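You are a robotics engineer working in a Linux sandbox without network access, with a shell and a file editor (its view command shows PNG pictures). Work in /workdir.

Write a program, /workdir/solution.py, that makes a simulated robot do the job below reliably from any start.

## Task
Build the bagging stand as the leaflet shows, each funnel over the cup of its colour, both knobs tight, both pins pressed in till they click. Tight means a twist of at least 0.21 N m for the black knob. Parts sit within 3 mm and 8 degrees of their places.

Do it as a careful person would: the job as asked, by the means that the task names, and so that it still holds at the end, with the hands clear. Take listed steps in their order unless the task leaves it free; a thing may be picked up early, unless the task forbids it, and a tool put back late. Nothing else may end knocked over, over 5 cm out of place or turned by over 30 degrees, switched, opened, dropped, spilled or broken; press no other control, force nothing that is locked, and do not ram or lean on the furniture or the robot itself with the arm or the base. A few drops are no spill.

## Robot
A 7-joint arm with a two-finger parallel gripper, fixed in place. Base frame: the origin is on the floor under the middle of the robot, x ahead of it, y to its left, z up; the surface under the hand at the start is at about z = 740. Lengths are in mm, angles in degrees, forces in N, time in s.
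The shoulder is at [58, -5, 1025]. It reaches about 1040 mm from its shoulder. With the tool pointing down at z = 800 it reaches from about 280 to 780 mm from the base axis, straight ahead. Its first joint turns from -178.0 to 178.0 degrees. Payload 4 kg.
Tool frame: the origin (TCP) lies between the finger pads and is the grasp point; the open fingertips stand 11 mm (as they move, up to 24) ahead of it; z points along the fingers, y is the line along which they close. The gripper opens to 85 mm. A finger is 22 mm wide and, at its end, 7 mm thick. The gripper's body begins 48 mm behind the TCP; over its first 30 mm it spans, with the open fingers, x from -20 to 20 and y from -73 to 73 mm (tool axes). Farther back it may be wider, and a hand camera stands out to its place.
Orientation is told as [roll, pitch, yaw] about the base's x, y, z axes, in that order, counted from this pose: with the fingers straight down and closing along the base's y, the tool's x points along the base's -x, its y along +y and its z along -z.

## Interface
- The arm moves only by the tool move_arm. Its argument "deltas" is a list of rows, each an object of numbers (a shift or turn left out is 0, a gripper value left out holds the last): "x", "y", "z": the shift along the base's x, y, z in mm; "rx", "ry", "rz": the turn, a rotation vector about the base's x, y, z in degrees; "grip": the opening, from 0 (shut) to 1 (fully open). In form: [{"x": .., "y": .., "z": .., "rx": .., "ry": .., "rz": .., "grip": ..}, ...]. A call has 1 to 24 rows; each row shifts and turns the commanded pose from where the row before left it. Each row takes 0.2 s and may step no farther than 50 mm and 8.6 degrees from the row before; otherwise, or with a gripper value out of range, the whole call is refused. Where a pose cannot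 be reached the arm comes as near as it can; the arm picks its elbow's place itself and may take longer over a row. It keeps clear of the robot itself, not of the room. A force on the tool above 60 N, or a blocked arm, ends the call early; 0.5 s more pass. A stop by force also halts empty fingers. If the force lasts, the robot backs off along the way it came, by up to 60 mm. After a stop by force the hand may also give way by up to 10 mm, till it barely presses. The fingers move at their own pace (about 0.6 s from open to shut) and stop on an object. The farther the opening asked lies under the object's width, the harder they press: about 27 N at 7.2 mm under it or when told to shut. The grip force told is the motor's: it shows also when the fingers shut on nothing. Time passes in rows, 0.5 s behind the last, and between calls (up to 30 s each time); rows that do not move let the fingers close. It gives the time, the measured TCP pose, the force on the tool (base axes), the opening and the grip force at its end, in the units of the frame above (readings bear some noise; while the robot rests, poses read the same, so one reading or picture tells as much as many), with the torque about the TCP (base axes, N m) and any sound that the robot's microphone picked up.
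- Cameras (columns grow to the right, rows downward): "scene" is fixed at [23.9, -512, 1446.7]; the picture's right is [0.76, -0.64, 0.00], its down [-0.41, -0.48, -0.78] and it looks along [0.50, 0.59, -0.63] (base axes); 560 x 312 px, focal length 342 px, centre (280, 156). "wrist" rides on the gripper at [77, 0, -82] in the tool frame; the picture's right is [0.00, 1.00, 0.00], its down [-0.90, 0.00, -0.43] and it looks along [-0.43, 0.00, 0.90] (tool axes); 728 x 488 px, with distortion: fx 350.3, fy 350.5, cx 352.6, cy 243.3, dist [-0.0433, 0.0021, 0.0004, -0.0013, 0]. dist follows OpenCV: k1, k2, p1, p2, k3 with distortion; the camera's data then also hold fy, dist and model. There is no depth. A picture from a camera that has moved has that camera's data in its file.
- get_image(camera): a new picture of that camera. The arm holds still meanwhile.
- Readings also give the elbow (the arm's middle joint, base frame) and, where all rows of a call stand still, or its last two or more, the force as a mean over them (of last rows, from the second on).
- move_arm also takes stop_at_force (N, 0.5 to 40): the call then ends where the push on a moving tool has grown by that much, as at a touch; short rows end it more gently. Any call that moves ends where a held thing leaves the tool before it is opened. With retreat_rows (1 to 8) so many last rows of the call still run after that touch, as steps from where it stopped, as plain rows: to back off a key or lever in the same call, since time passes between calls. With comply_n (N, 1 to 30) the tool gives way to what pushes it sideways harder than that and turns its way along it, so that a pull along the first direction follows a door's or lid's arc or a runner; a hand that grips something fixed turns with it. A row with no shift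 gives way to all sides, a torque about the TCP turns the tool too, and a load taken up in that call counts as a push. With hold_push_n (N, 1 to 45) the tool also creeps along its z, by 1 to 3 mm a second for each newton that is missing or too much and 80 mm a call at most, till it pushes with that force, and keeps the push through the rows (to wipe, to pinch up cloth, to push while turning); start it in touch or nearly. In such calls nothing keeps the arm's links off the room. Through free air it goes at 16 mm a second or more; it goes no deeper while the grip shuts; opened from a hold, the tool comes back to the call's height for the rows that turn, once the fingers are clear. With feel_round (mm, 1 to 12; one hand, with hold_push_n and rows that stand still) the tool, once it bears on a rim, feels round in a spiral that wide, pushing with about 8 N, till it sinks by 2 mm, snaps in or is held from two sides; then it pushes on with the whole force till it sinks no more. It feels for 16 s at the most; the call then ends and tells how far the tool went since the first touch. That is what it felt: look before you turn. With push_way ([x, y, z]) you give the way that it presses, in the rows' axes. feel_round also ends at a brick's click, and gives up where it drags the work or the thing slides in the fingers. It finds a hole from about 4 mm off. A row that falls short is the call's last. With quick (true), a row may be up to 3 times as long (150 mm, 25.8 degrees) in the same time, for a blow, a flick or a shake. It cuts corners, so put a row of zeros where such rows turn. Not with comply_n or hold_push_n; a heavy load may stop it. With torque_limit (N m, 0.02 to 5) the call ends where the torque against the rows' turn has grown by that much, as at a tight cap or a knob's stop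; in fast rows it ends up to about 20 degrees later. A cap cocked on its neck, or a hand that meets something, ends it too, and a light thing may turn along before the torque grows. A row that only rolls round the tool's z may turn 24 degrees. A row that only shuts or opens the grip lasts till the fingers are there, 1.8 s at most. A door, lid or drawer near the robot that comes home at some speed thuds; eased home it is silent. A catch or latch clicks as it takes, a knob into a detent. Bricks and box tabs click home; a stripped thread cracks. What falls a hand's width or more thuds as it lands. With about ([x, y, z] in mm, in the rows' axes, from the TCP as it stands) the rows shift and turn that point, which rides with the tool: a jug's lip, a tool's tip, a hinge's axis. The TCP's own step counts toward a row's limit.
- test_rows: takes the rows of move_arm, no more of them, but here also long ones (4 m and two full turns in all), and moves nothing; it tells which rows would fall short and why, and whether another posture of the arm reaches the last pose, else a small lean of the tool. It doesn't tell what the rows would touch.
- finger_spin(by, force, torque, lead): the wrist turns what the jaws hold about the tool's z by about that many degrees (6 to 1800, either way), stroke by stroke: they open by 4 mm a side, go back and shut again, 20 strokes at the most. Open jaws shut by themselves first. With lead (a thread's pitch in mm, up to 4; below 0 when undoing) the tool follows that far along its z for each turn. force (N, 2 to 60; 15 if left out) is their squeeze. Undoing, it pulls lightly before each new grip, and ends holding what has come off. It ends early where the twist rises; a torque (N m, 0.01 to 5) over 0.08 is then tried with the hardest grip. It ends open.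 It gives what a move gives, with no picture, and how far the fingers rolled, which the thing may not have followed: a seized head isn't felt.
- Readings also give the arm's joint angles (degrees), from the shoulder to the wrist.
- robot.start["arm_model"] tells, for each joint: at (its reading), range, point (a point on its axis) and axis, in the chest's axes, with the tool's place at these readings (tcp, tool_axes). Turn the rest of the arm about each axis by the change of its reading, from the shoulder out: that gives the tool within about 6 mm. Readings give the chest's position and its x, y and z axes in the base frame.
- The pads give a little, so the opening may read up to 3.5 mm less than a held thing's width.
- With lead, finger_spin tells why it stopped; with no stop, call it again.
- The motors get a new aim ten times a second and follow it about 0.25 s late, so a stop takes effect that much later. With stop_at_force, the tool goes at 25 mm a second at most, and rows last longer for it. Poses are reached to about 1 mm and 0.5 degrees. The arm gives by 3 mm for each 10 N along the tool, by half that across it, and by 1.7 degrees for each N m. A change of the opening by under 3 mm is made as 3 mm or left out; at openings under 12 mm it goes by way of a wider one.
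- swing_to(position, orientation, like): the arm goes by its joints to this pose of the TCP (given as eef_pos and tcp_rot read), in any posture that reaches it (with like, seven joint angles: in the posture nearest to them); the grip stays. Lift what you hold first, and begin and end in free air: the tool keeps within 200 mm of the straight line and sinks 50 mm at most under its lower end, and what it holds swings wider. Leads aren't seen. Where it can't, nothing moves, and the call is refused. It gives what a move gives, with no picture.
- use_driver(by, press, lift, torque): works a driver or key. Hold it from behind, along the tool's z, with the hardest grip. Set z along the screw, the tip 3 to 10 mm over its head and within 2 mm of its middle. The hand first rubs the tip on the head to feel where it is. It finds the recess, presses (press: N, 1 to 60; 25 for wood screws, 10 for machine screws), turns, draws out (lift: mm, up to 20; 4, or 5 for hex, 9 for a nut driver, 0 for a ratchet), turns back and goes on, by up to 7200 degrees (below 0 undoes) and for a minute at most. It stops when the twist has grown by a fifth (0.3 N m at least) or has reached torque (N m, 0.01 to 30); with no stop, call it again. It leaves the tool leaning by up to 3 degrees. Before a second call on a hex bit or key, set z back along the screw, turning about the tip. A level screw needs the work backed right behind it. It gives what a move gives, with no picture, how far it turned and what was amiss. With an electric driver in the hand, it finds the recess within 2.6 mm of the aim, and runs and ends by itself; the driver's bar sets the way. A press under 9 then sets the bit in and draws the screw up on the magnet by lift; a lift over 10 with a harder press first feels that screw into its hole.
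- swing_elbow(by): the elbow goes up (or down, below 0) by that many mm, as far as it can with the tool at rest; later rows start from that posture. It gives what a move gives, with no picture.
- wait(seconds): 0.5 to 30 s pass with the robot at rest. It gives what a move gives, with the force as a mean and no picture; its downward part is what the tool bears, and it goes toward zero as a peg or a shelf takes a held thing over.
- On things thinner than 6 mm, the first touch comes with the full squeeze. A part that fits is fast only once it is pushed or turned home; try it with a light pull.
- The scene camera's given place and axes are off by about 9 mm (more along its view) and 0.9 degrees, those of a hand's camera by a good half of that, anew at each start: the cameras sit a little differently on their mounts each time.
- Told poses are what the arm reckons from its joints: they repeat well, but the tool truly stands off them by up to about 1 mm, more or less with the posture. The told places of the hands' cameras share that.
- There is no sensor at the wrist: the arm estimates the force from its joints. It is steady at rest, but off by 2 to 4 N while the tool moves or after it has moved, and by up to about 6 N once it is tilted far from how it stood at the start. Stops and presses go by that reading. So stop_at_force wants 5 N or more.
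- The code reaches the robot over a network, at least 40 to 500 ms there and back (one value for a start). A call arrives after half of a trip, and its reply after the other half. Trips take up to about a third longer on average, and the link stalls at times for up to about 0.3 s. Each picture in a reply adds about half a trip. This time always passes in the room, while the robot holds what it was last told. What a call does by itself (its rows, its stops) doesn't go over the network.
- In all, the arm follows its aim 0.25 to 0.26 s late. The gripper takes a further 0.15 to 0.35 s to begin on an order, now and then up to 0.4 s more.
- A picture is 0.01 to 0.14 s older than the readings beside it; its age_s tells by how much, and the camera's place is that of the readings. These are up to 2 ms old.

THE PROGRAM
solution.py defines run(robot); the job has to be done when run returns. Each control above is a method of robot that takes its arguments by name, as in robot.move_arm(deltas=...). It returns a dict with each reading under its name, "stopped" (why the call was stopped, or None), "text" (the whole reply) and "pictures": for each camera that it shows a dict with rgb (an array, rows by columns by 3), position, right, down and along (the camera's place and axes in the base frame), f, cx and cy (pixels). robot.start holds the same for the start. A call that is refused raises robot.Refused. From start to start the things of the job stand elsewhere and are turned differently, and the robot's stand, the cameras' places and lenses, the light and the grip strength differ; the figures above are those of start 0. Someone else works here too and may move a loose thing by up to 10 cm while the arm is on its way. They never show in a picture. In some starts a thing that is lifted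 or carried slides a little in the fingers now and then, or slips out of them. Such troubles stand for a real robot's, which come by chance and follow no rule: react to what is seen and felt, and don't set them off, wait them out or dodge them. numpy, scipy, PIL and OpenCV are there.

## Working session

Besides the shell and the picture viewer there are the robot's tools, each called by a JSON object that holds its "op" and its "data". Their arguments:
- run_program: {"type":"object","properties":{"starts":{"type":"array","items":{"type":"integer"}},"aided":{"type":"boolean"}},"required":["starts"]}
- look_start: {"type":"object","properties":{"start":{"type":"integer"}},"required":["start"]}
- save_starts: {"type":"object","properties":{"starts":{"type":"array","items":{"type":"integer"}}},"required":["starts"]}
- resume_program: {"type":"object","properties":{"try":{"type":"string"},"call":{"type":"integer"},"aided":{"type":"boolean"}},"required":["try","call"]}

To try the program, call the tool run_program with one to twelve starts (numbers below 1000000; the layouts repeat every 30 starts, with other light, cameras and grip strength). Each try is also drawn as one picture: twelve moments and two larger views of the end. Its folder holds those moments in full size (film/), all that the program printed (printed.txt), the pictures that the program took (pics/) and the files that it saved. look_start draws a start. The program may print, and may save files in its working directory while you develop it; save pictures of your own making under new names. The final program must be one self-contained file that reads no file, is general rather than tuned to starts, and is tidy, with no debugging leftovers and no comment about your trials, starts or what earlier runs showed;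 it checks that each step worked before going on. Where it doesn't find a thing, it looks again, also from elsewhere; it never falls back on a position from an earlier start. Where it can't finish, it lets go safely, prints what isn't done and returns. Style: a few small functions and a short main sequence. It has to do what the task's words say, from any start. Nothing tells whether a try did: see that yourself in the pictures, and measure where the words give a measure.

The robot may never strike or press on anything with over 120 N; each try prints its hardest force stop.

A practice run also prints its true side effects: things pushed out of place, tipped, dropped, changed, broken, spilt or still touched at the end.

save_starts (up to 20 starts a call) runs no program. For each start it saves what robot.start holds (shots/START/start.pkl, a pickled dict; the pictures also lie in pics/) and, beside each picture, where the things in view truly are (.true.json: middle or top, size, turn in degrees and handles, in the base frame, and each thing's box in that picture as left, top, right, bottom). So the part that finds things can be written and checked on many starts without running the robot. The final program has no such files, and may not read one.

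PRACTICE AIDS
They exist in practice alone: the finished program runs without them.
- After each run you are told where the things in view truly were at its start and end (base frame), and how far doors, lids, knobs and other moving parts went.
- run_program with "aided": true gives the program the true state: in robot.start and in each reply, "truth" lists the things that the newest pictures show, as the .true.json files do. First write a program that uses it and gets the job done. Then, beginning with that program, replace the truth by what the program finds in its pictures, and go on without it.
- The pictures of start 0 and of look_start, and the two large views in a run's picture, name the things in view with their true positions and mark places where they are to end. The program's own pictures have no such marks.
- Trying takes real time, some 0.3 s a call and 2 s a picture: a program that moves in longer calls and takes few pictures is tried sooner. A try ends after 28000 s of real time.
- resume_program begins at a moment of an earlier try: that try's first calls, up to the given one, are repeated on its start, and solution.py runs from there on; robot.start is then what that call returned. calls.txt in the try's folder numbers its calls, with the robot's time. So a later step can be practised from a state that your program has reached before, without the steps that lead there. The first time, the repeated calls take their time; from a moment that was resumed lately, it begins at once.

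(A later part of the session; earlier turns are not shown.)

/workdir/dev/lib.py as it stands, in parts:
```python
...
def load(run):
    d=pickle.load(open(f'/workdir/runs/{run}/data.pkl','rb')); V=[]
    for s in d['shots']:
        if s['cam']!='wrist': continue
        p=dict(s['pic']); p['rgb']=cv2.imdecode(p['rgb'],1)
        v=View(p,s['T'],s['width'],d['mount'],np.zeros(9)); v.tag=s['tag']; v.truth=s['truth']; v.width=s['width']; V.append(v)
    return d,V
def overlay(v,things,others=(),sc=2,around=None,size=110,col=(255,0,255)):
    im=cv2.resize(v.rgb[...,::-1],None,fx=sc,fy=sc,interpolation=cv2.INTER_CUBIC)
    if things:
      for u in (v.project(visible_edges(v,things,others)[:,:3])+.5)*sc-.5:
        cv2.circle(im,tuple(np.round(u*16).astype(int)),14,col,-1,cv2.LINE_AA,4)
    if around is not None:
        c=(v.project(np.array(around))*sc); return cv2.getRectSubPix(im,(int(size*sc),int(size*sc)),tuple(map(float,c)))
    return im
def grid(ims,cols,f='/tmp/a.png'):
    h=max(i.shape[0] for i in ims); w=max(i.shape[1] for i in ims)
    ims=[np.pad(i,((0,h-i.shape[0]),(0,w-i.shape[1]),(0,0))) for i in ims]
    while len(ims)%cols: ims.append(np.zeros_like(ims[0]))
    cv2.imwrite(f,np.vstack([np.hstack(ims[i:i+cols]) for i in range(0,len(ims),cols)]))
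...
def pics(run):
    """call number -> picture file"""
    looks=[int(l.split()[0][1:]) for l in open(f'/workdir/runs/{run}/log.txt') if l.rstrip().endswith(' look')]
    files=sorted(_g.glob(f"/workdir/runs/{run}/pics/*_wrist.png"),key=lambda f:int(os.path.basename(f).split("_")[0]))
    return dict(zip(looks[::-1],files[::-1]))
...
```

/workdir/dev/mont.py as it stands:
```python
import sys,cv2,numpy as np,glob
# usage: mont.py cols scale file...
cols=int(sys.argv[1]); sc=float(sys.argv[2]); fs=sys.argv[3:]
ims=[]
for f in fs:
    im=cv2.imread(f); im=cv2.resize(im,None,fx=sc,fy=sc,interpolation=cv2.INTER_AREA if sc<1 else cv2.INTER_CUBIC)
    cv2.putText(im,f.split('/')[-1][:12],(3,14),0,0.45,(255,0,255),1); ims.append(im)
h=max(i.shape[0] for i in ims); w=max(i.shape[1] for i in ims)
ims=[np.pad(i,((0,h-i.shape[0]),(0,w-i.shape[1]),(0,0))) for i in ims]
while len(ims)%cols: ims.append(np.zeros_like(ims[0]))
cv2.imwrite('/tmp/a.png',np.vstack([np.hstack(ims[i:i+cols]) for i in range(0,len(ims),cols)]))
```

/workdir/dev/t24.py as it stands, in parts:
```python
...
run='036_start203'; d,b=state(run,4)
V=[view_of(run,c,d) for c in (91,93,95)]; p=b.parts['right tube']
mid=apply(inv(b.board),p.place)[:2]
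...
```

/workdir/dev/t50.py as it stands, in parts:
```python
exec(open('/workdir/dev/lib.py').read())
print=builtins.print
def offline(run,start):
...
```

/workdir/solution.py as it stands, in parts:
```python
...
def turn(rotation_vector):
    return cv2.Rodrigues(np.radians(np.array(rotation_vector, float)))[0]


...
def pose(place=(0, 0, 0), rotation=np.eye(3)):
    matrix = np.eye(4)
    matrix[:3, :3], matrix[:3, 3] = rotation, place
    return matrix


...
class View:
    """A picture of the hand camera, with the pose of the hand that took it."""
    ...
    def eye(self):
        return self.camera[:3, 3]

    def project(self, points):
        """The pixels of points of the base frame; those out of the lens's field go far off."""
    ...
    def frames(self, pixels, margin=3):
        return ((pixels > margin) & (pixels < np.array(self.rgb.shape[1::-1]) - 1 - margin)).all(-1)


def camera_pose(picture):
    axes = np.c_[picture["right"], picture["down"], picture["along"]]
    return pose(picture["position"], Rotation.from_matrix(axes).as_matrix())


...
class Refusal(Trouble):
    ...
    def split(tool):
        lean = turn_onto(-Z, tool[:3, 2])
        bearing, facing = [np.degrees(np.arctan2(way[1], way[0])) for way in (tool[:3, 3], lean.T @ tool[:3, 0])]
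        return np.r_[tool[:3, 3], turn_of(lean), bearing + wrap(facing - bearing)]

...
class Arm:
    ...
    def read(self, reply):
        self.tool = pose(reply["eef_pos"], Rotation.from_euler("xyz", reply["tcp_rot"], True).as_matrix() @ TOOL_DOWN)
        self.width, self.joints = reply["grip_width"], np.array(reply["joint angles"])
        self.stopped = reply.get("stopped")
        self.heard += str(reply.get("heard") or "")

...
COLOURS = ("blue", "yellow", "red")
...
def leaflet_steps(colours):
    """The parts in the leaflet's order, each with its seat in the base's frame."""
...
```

View /tmp/a.png

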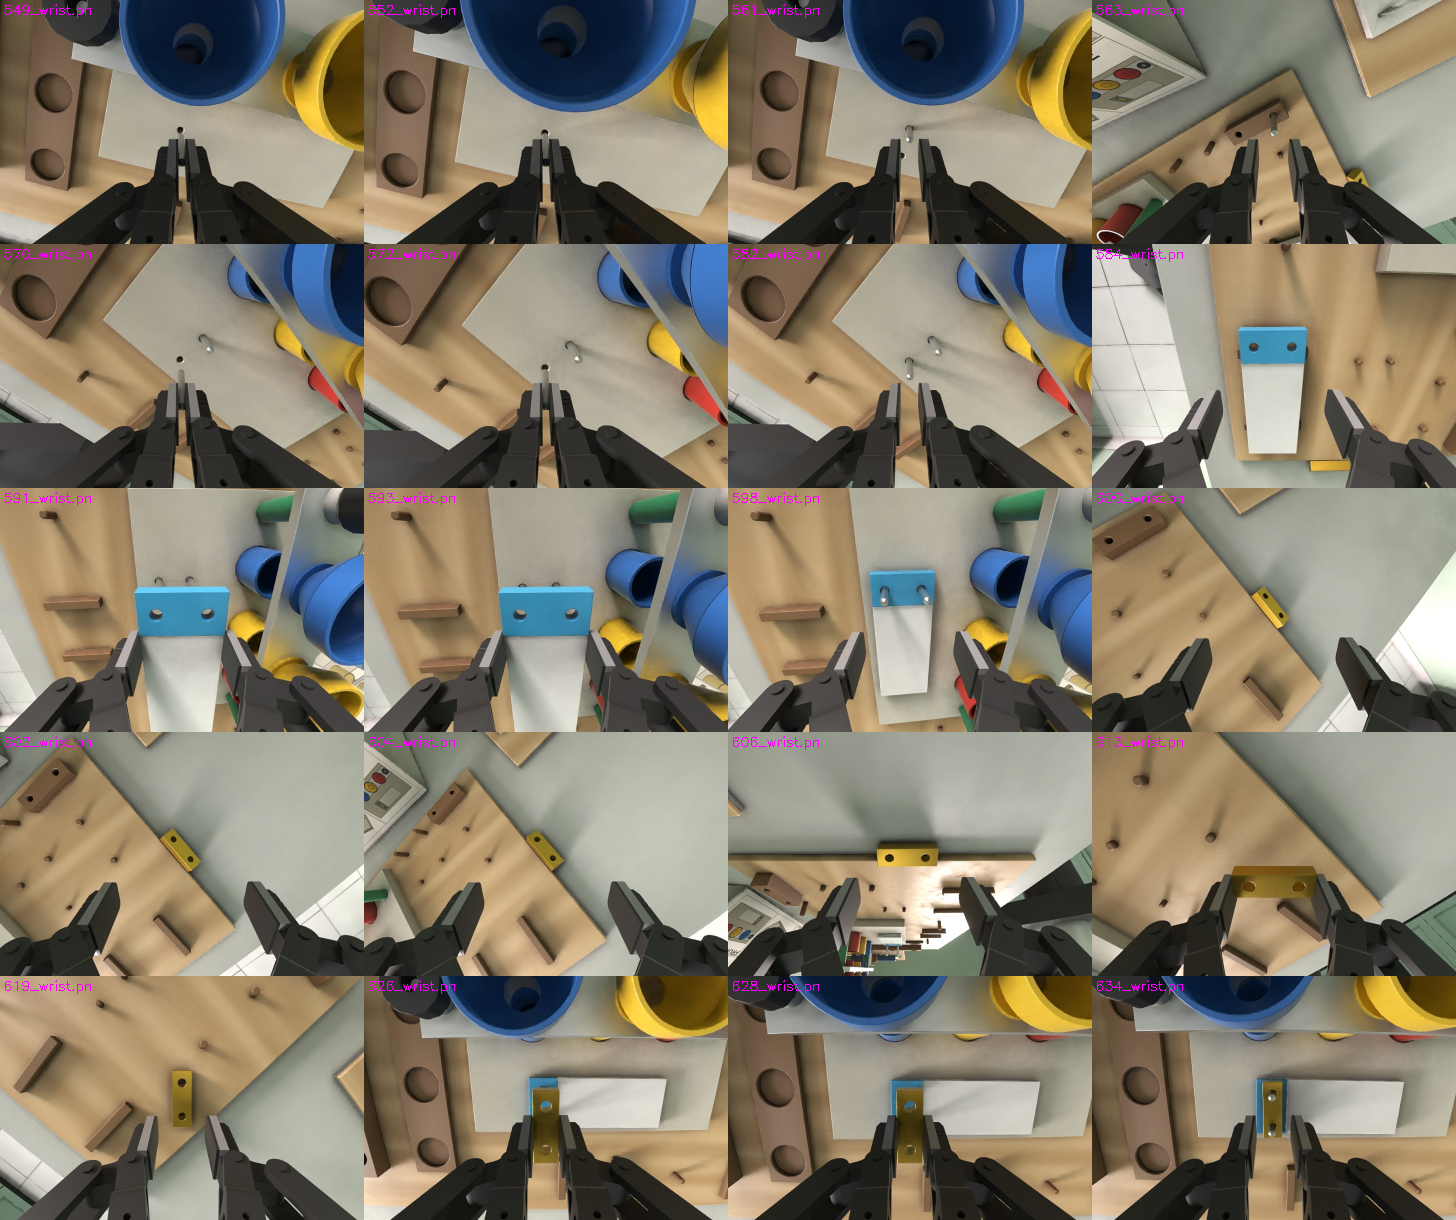

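```bash
cd /workdir/runs/064_start1034/pics && python /workdir/dev/mont.py 3 0.7 $(ls | grep wrist.png | sort -n | tail -26 | head -6)
```

```text
(no output)
```

View /tmp/a.png

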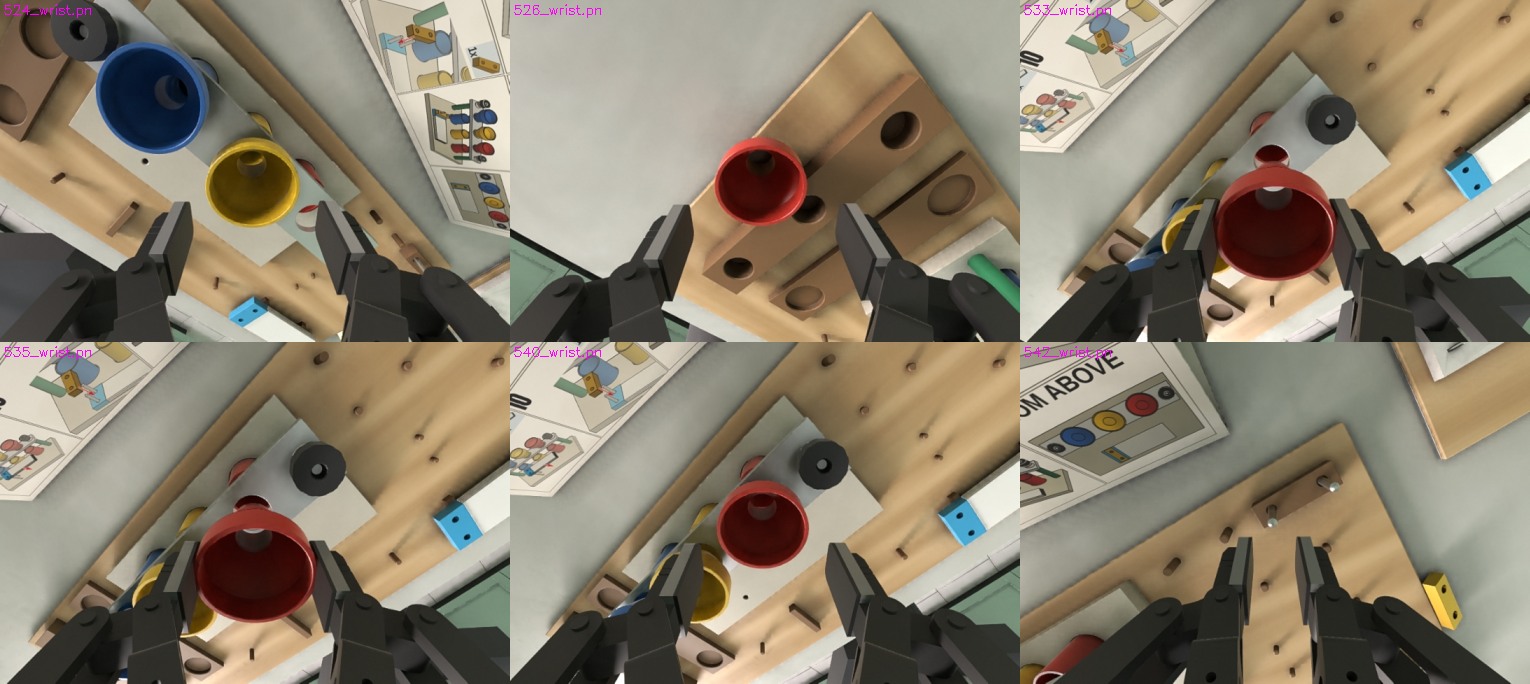

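{"op": "run_program", "data": {"starts": [1036,1037,1038,1039]}}

```text
start 1036: the program ran to its end; ended at 1211 s after 523 calls; force stops 0; side effects: none; picture: runs/065_start1036/film.png
truly, at the start (base frame, mm): funnel bridge middle [410.0, 130.0, 765.0], turned -90.0 degrees; blue catch cup middle [540.0, 335.0, 777.0], turned -90.0 degrees; blue stand funnel middle [625.0, 338.0, 781.0], turned -51.0 degrees; yellow catch cup middle [699.0, 484.0, 766.0], turned 2.0 degrees; yellow stand funnel middle [457.0, 389.0, 779.0], turned 97.0 degrees; red catch cup middle [502.0, 549.0, 761.0], turned -174.0 degrees; red stand funnel middle [364.0, 425.0, 779.0], turned -70.0 degrees; spacer tube middle [619.0, -37.0, 784.0], turned -108.0 degrees; thick washer middle [612.0, -110.0, 753.0], turned -68.0 degrees; spacer tube middle [848.0, -99.0, 775.0], turned 64.0 degrees; thick washer middle [684.0, -168.0, 744.0], turned 174.0 degrees; bag pad middle [400.0, -130.0, 762.0], turned -90.0 degrees; brass keeper bar middle [469.0, -143.0, 755.0], turned 37.0 degrees; black knob middle [617.0, -248.0, 753.0], turned 147.0 degrees; black knob middle [509.0, -248.0, 753.0], turned -32.0 degrees; bag pin middle [640.0, -158.0, 777.0], turned -90.0 degrees
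truly, at the end (base frame, mm): funnel bridge middle [609.0, 131.0, 839.0], turned -90.0 degrees; blue catch cup middle [609.0, 203.0, 779.0], turned -64.0 degrees; blue stand funnel middle [609.0, 204.0, 853.0], turned -53.0 degrees; yellow catch cup middle [608.0, 131.0, 779.0], turned -24.0 degrees; yellow stand funnel middle [610.0, 132.0, 853.0], turned 99.0 degrees; red stand funnel middle [609.0, 59.0, 853.0], turned -73.0 degrees; spacer tube middle [609.0, 254.0, 800.0], turned 63.0 degrees; bag pad middle [522.0, 132.0, 770.0], turned -90.0 degrees; brass keeper bar middle [524.0, 192.0, 782.0], turned 90.0 degrees; black knob middle [609.0, 255.0, 860.0], turned -133.0 degrees; bag pin middle [539.0, 191.0, 779.0], turned -59.0 degrees; bag pin middle [507.0, 192.0, 779.0], turned -30.0 degrees; bagging stand work board middle [510.0, 130.0, 755.0], turned -90.0 degrees; stand base middle [567.0, 131.0, 806.0], turned -90.0 degrees; bagging stand leaflet middle [813.0, 179.0, 873.0], turned -88.0 degrees
The stand is built.

start 1037: the program ran to its end; ended at 1327 s after 613 calls; force stops 0; side effects: none; picture: runs/065_start1037/film.png
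truly, at the start (base frame, mm): funnel bridge middle [360.0, -70.0, 765.0], turned -90.0 degrees; blue catch cup middle [490.0, 135.0, 777.0], turned -90.0 degrees; blue stand funnel middle [591.0, 180.0, 779.0], turned -152.0 degrees; yellow catch cup middle [584.0, 350.0, 761.0], turned -6.0 degrees; yellow stand funnel middle [399.0, 274.0, 779.0], turned 124.0 degrees; red catch cup middle [282.0, 88.0, 771.0], turned 169.0 degrees; red stand funnel middle [490.0, 230.0, 781.0], turned -90.0 degrees; spacer tube middle [558.0, -391.0, 784.0], turned 22.0 degrees; thick washer middle [545.0, -311.0, 753.0], turned -133.0 degrees; spacer tube middle [655.0, -112.0, 756.0], turned -89.0 degrees; thick washer middle [560.0, -444.0, 750.0], turned 9.0 degrees; bag pad middle [350.0, -330.0, 762.0], turned -90.0 degrees; brass keeper bar middle [493.0, -414.0, 755.0], turned -18.0 degrees; black knob middle [752.0, -360.0, 749.0], turned -130.0 degrees; black knob middle [435.0, -407.0, 758.0], turned -141.0 degrees; bag pin middle [590.0, -358.0, 777.0], turned -90.0 degrees
truly, at the end (base frame, mm): funnel bridge middle [559.0, -70.0, 839.0], turned -90.0 degrees; blue catch cup middle [559.0, 3.0, 779.0], turned -54.0 degrees; blue stand funnel middle [559.0, 3.0, 853.0], turned -120.0 degrees; yellow catch cup middle [559.0, -70.0, 779.0], turned 116.0 degrees; yellow stand funnel middle [560.0, -70.0, 853.0], turned 33.0 degrees; red catch cup middle [558.0, -141.0, 779.0], turned -148.0 degrees; red stand funnel middle [559.0, -142.0, 853.0], turned -169.0 degrees; spacer tube middle [558.0, -194.0, 800.0], turned 54.0 degrees; thick washer middle [558.0, 54.0, 847.0], turned -133.0 degrees; bag pad middle [473.0, -69.0, 770.0], turned -90.0 degrees;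 brass keeper bar middle [474.0, -9.0, 782.0], turned 91.0 degrees; black knob middle [559.0, -194.0, 860.0], turned 165.0 degrees; black knob middle [558.0, 54.0, 860.0], turned -119.0 degrees; bag pin middle [489.0, -9.0, 779.0], turned -46.0 degrees; bag pin middle [457.0, -9.0, 779.0], turned -17.0 degrees; bagging stand work board middle [460.0, -70.0, 755.0], turned -90.0 degrees
the left tube is not where it was; trying again
The stand is built.

start 1038: the program ran to its end; ended at 1358 s after 613 calls; force stops 0; side effects: none; picture: runs/065_start1038/film.png
truly, at the start (base frame, mm): funnel bridge middle [198.0, 382.0, 765.0], turned -45.0 degrees; blue catch cup middle [38.0, 485.0, 775.0], turned 23.0 degrees; blue stand funnel middle [234.0, 797.0, 770.0], turned 97.0 degrees; yellow catch cup middle [107.0, 803.0, 775.0], turned -43.0 degrees; yellow stand funnel middle [-22.0, 655.0, 779.0], turned -133.0 degrees; red catch cup middle [86.0, 384.0, 771.0], turned -44.0 degrees; red stand funnel middle [-1.0, 762.0, 761.0], turned 117.0 degrees; spacer tube middle [541.0, 450.0, 767.0], turned 163.0 degrees; thick washer middle [445.0, 509.0, 750.0], turned 151.0 degrees; spacer tube middle [501.0, 488.0, 767.0], turned -73.0 degrees; thick washer middle [598.0, 417.0, 744.0], turned -37.0 degrees; bag pad middle [375.0, 191.0, 762.0], turned -45.0 degrees; brass keeper bar middle [196.0, 269.0, 749.0], turned -130.0 degrees; black knob middle [480.0, 383.0, 758.0], turned -37.0 degrees; black knob middle [288.0, 192.0, 750.0], turned -44.0 degrees; bag pin middle [564.0, 341.0, 777.0], turned -45.0 degrees
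truly, at the end (base frame, mm): funnel bridge middle [339.0, 522.0, 839.0], turned -45.0 degrees; blue catch cup middle [288.0, 572.0, 779.0], turned 40.0 degrees; blue stand funnel middle [288.0, 572.0, 853.0], turned 116.0 degrees; yellow catch cup middle [338.0, 521.0, 779.0], turned -69.0 degrees; yellow stand funnel middle [338.0, 522.0, 853.0], turned -134.0 degrees; red catch cup middle [389.0, 470.0, 779.0], turned -10.0 degrees; red stand funnel middle [390.0, 470.0, 853.0], turned -154.0 degrees; spacer tube middle [251.0, 610.0, 800.0], turned 91.0 degrees; spacer tube middle [426.0, 434.0, 800.0], turned -33.0 degrees; bag pad middle [276.0, 461.0, 770.0], turned -46.0 degrees; brass keeper bar middle [236.0, 503.0, 782.0], turned -45.0 degrees; black knob middle [426.0, 433.0, 860.0], turned -103.0 degrees; black knob middle [251.0, 609.0, 860.0], turned -43.0 degrees; bag pin middle [247.0, 515.0, 779.0], turned -15.0 degrees; bag pin middle [224.0, 492.0, 779.0], turned 15.0 degrees; bagging stand work board middle [269.0, 453.0, 755.0], turned -45.0 degrees
the blue cup is not where it was; trying again
The stand is built.

start 1039: the program ran to its end; ended at 1099 s after 529 calls; force stops 0; side effects: none; picture: runs/065_start1039/film.png
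truly, at the start (base frame, mm): funnel bridge middle [233.0, 346.0, 765.0], turned -45.0 degrees; blue catch cup middle [2.0, 711.0, 760.0], turned -133.0 degrees; blue stand funnel middle [262.0, 750.0, 770.0], turned -14.0 degrees; yellow catch cup middle [244.0, 647.0, 777.0], turned -45.0 degrees; yellow stand funnel middle [57.0, 441.0, 779.0], turned -71.0 degrees; red catch cup middle [17.0, 503.0, 775.0], turned -133.0 degrees; red stand funnel middle [113.0, 651.0, 781.0], turned -45.0 degrees; spacer tube middle [558.0, 344.0, 784.0], turned 157.0 degrees; thick washer middle [605.0, 216.0, 753.0], turned 42.0 degrees; spacer tube middle [694.0, 370.0, 775.0], turned 153.0 degrees; thick washer middle [527.0, 293.0, 753.0], turned -45.0 degrees; bag pad middle [410.0, 156.0, 762.0], turned -45.0 degrees; brass keeper bar middle [508.0, 158.0, 755.0], turned -95.0 degrees; black knob middle [568.0, 269.0, 758.0], turned 49.0 degrees; black knob middle [474.0, 242.0, 758.0], turned 142.0 degrees; bag pin middle [600.0, 305.0, 777.0], turned -45.0 degrees
truly, at the end (base frame, mm): funnel bridge middle [373.0, 486.0, 839.0], turned -45.0 degrees; blue catch cup middle [322.0, 536.0, 779.0], turned 105.0 degrees; blue stand funnel middle [322.0, 538.0, 853.0], turned -7.0 degrees; yellow catch cup middle [373.0, 486.0, 779.0], turned -56.0 degrees; yellow stand funnel middle [373.0, 486.0, 853.0], turned -73.0 degrees; red catch cup middle [423.0, 435.0, 779.0], turned -127.0 degrees; red stand funnel middle [424.0, 435.0, 853.0], turned -98.0 degrees; spacer tube middle [461.0, 398.0, 800.0], turned 173.0 degrees; bag pad middle [311.0, 425.0, 770.0], turned -45.0 degrees; brass keeper bar middle [270.0, 468.0, 782.0], turned -45.0 degrees; black knob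 middle [460.0, 398.0, 860.0], turned 56.0 degrees; black knob middle [285.0, 573.0, 860.0], turned 177.0 degrees; bag pin middle [281.0, 479.0, 779.0], turned -15.0 degrees; bag pin middle [258.0, 456.0, 779.0], turned 14.0 degrees; bagging stand work board middle [304.0, 417.0, 755.0], turned -45.0 degrees; stand base middle [343.0, 456.0, 806.0], turned -45.0 degrees
The stand is built.
```

```bash
cd /workdir; cat > dev/t58.py <<'E'
exec(open('/workdir/dev/t50.py').read())
V,nums,b=offline('065_start1036',1036) if os.path.exists('shots/1036/start.pkl') else (None,)*3
E
python - <<'E'
exec(open('/workdir/dev/lib.py').read()); print=builtins.print
run='065_start1036'; ims=[]
base=pose((512,131,740),turn(-90*Z))
want={p.name:replace(p,pose=base@s) for p,s in leaflet_steps(COLOURS)}
files=sorted(_g.glob(f'/workdir/runs/{run}/pics/*_wrist.png'),key=lambda f:int(os.path.basename(f).split('_')[0]))
for f in files[-34:]:
    p=json.load(open(f[:-4]+'.json')); p['rgb']=cv2.imread(f)[...,::-1].copy()
    v=View(p,camera_pose(p),85,np.eye(4),np.zeros(9))
    if v.frames(v.project(np.array([want['right tube'].place,want['red cup'].place])),15).any():
        im=cv2.resize(v.rgb[...,::-1],None,fx=.55,fy=.55); cv2.putText(im,os.path.basename(f)[:3],(5,20),0,.7,(255,0,255),2); ims.append(im)
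grid(ims[-12:],4)
E
cmp solution.py dev/final_v4.py && cmp solution.py runs/065_start1036/solution.py && echo "final file = tested file"; grep -nE "dbg|open\(|pickle|truth|log\(" solution.py; head -22 solution.py; tail -16 solution.py
```

```text
final file = tested file
431:    strength = cv2.GaussianBlur(np.sqrt(np.hypot(*np.gradient(np.log(mean + 20)))), (0, 0), 1)
472:    shade, face = cv2.GaussianBlur(np.log(brightness + 0.1), (0, 0), scale), disc(8.2 * scale, 6.8 * scale)
810:        shades = [np.log(sample(view.smooth, view.project(rings)).max(2) + 10) for view in facing]
"""Builds the bagging stand of the leaflet. Lengths are in mm, angles in degrees."""
import itertools
from contextlib import suppress
from dataclasses import dataclass, field, replace
from functools import cached_property, lru_cache

import cv2
import numpy as np
from numpy.linalg import inv, norm
from scipy import ndimage
from scipy.spatial.transform import Rotation

# ---------------------------------------------------------------- geometry

X, Y, Z = np.eye(3)
TOOL_DOWN = np.diag([-1.0, 1.0, -1.0])


def unit(v):
    return v / (norm(v, axis=-1, keepdims=True) + 1e-12)


    return [(parts[name], pose((x, y, z + parts[name].shape.half[2]), turn(90 * (name == "keeper") * Z)))
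            for name, x, y, z in bottoms]


def run(robot):
    arm, steps = Arm(robot), leaflet_steps(COLOURS)
    try:
        bench, colours = explore(arm)
        steps = leaflet_steps(colours)
        while steps:
            install(arm, bench, *steps[0])
            steps.pop(0)
        print("The stand is built.")
    except Trouble as trouble:
        print(f"Stopped: {trouble}. Not fitted: {', '.join(part.name for part, _ in steps)}.")
    arm.go(within_reach(raised(80)(arm.tool)))
```

View /tmp/a.png

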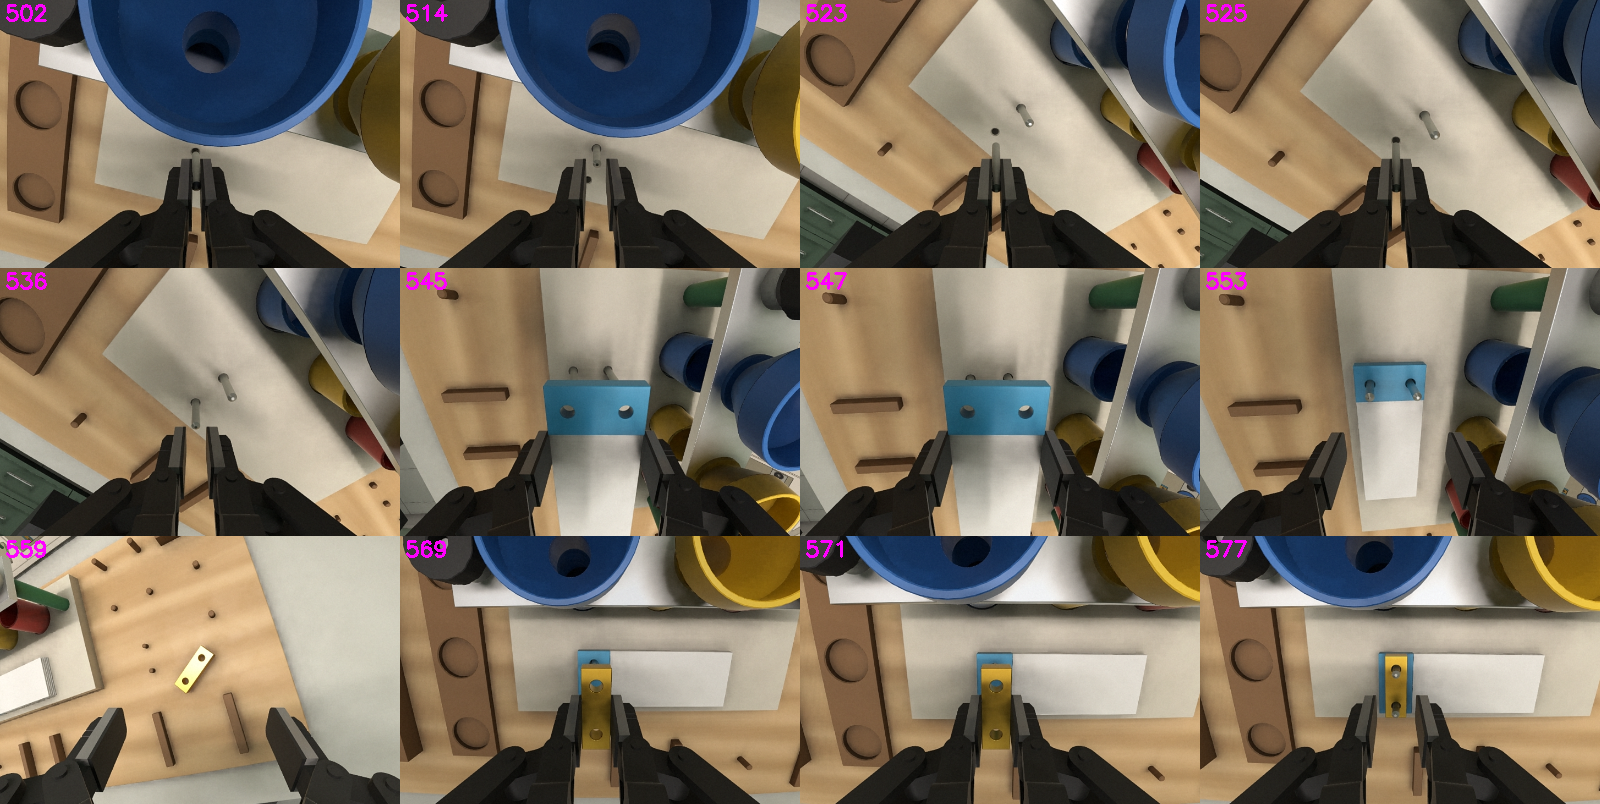

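```bash
cd /workdir && python - <<'E'
exec(open('/workdir/dev/lib.py').read()); print=builtins.print
run='065_start1036'; ims=[]; knob=np.array([609,7,860.])
files=sorted(_g.glob(f'/workdir/runs/{run}/pics/*_wrist.png'),key=lambda f:int(os.path.basename(f).split('_')[0]))
for f in files:
    n=int(os.path.basename(f).split('_')[0])
    if not 130<n<500: continue
    p=json.load(open(f[:-4]+'.json')); p['rgb']=cv2.imread(f)[...,::-1].copy()
    v=View(p,camera_pose(p),85,np.eye(4),np.zeros(9))
    if v.frames(v.project(knob),25) and norm(v.eye-knob)<260:
        im=overlay(v,[],[],1,knob,240); cv2.putText(im,str(n),(5,20),0,.7,(255,0,255),2); ims.append(im)
grid(ims[-24:],6)
E
```

```text
(no output)
```

View /tmp/a.png

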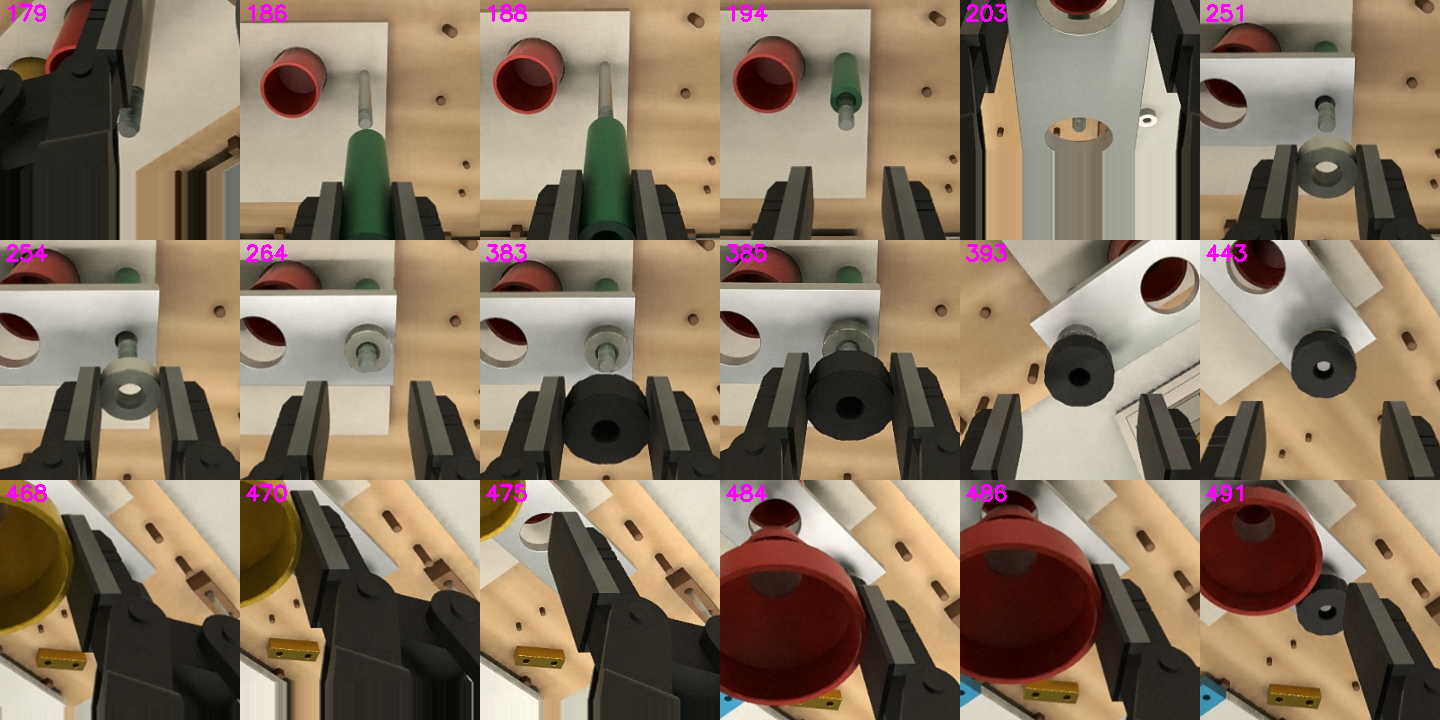

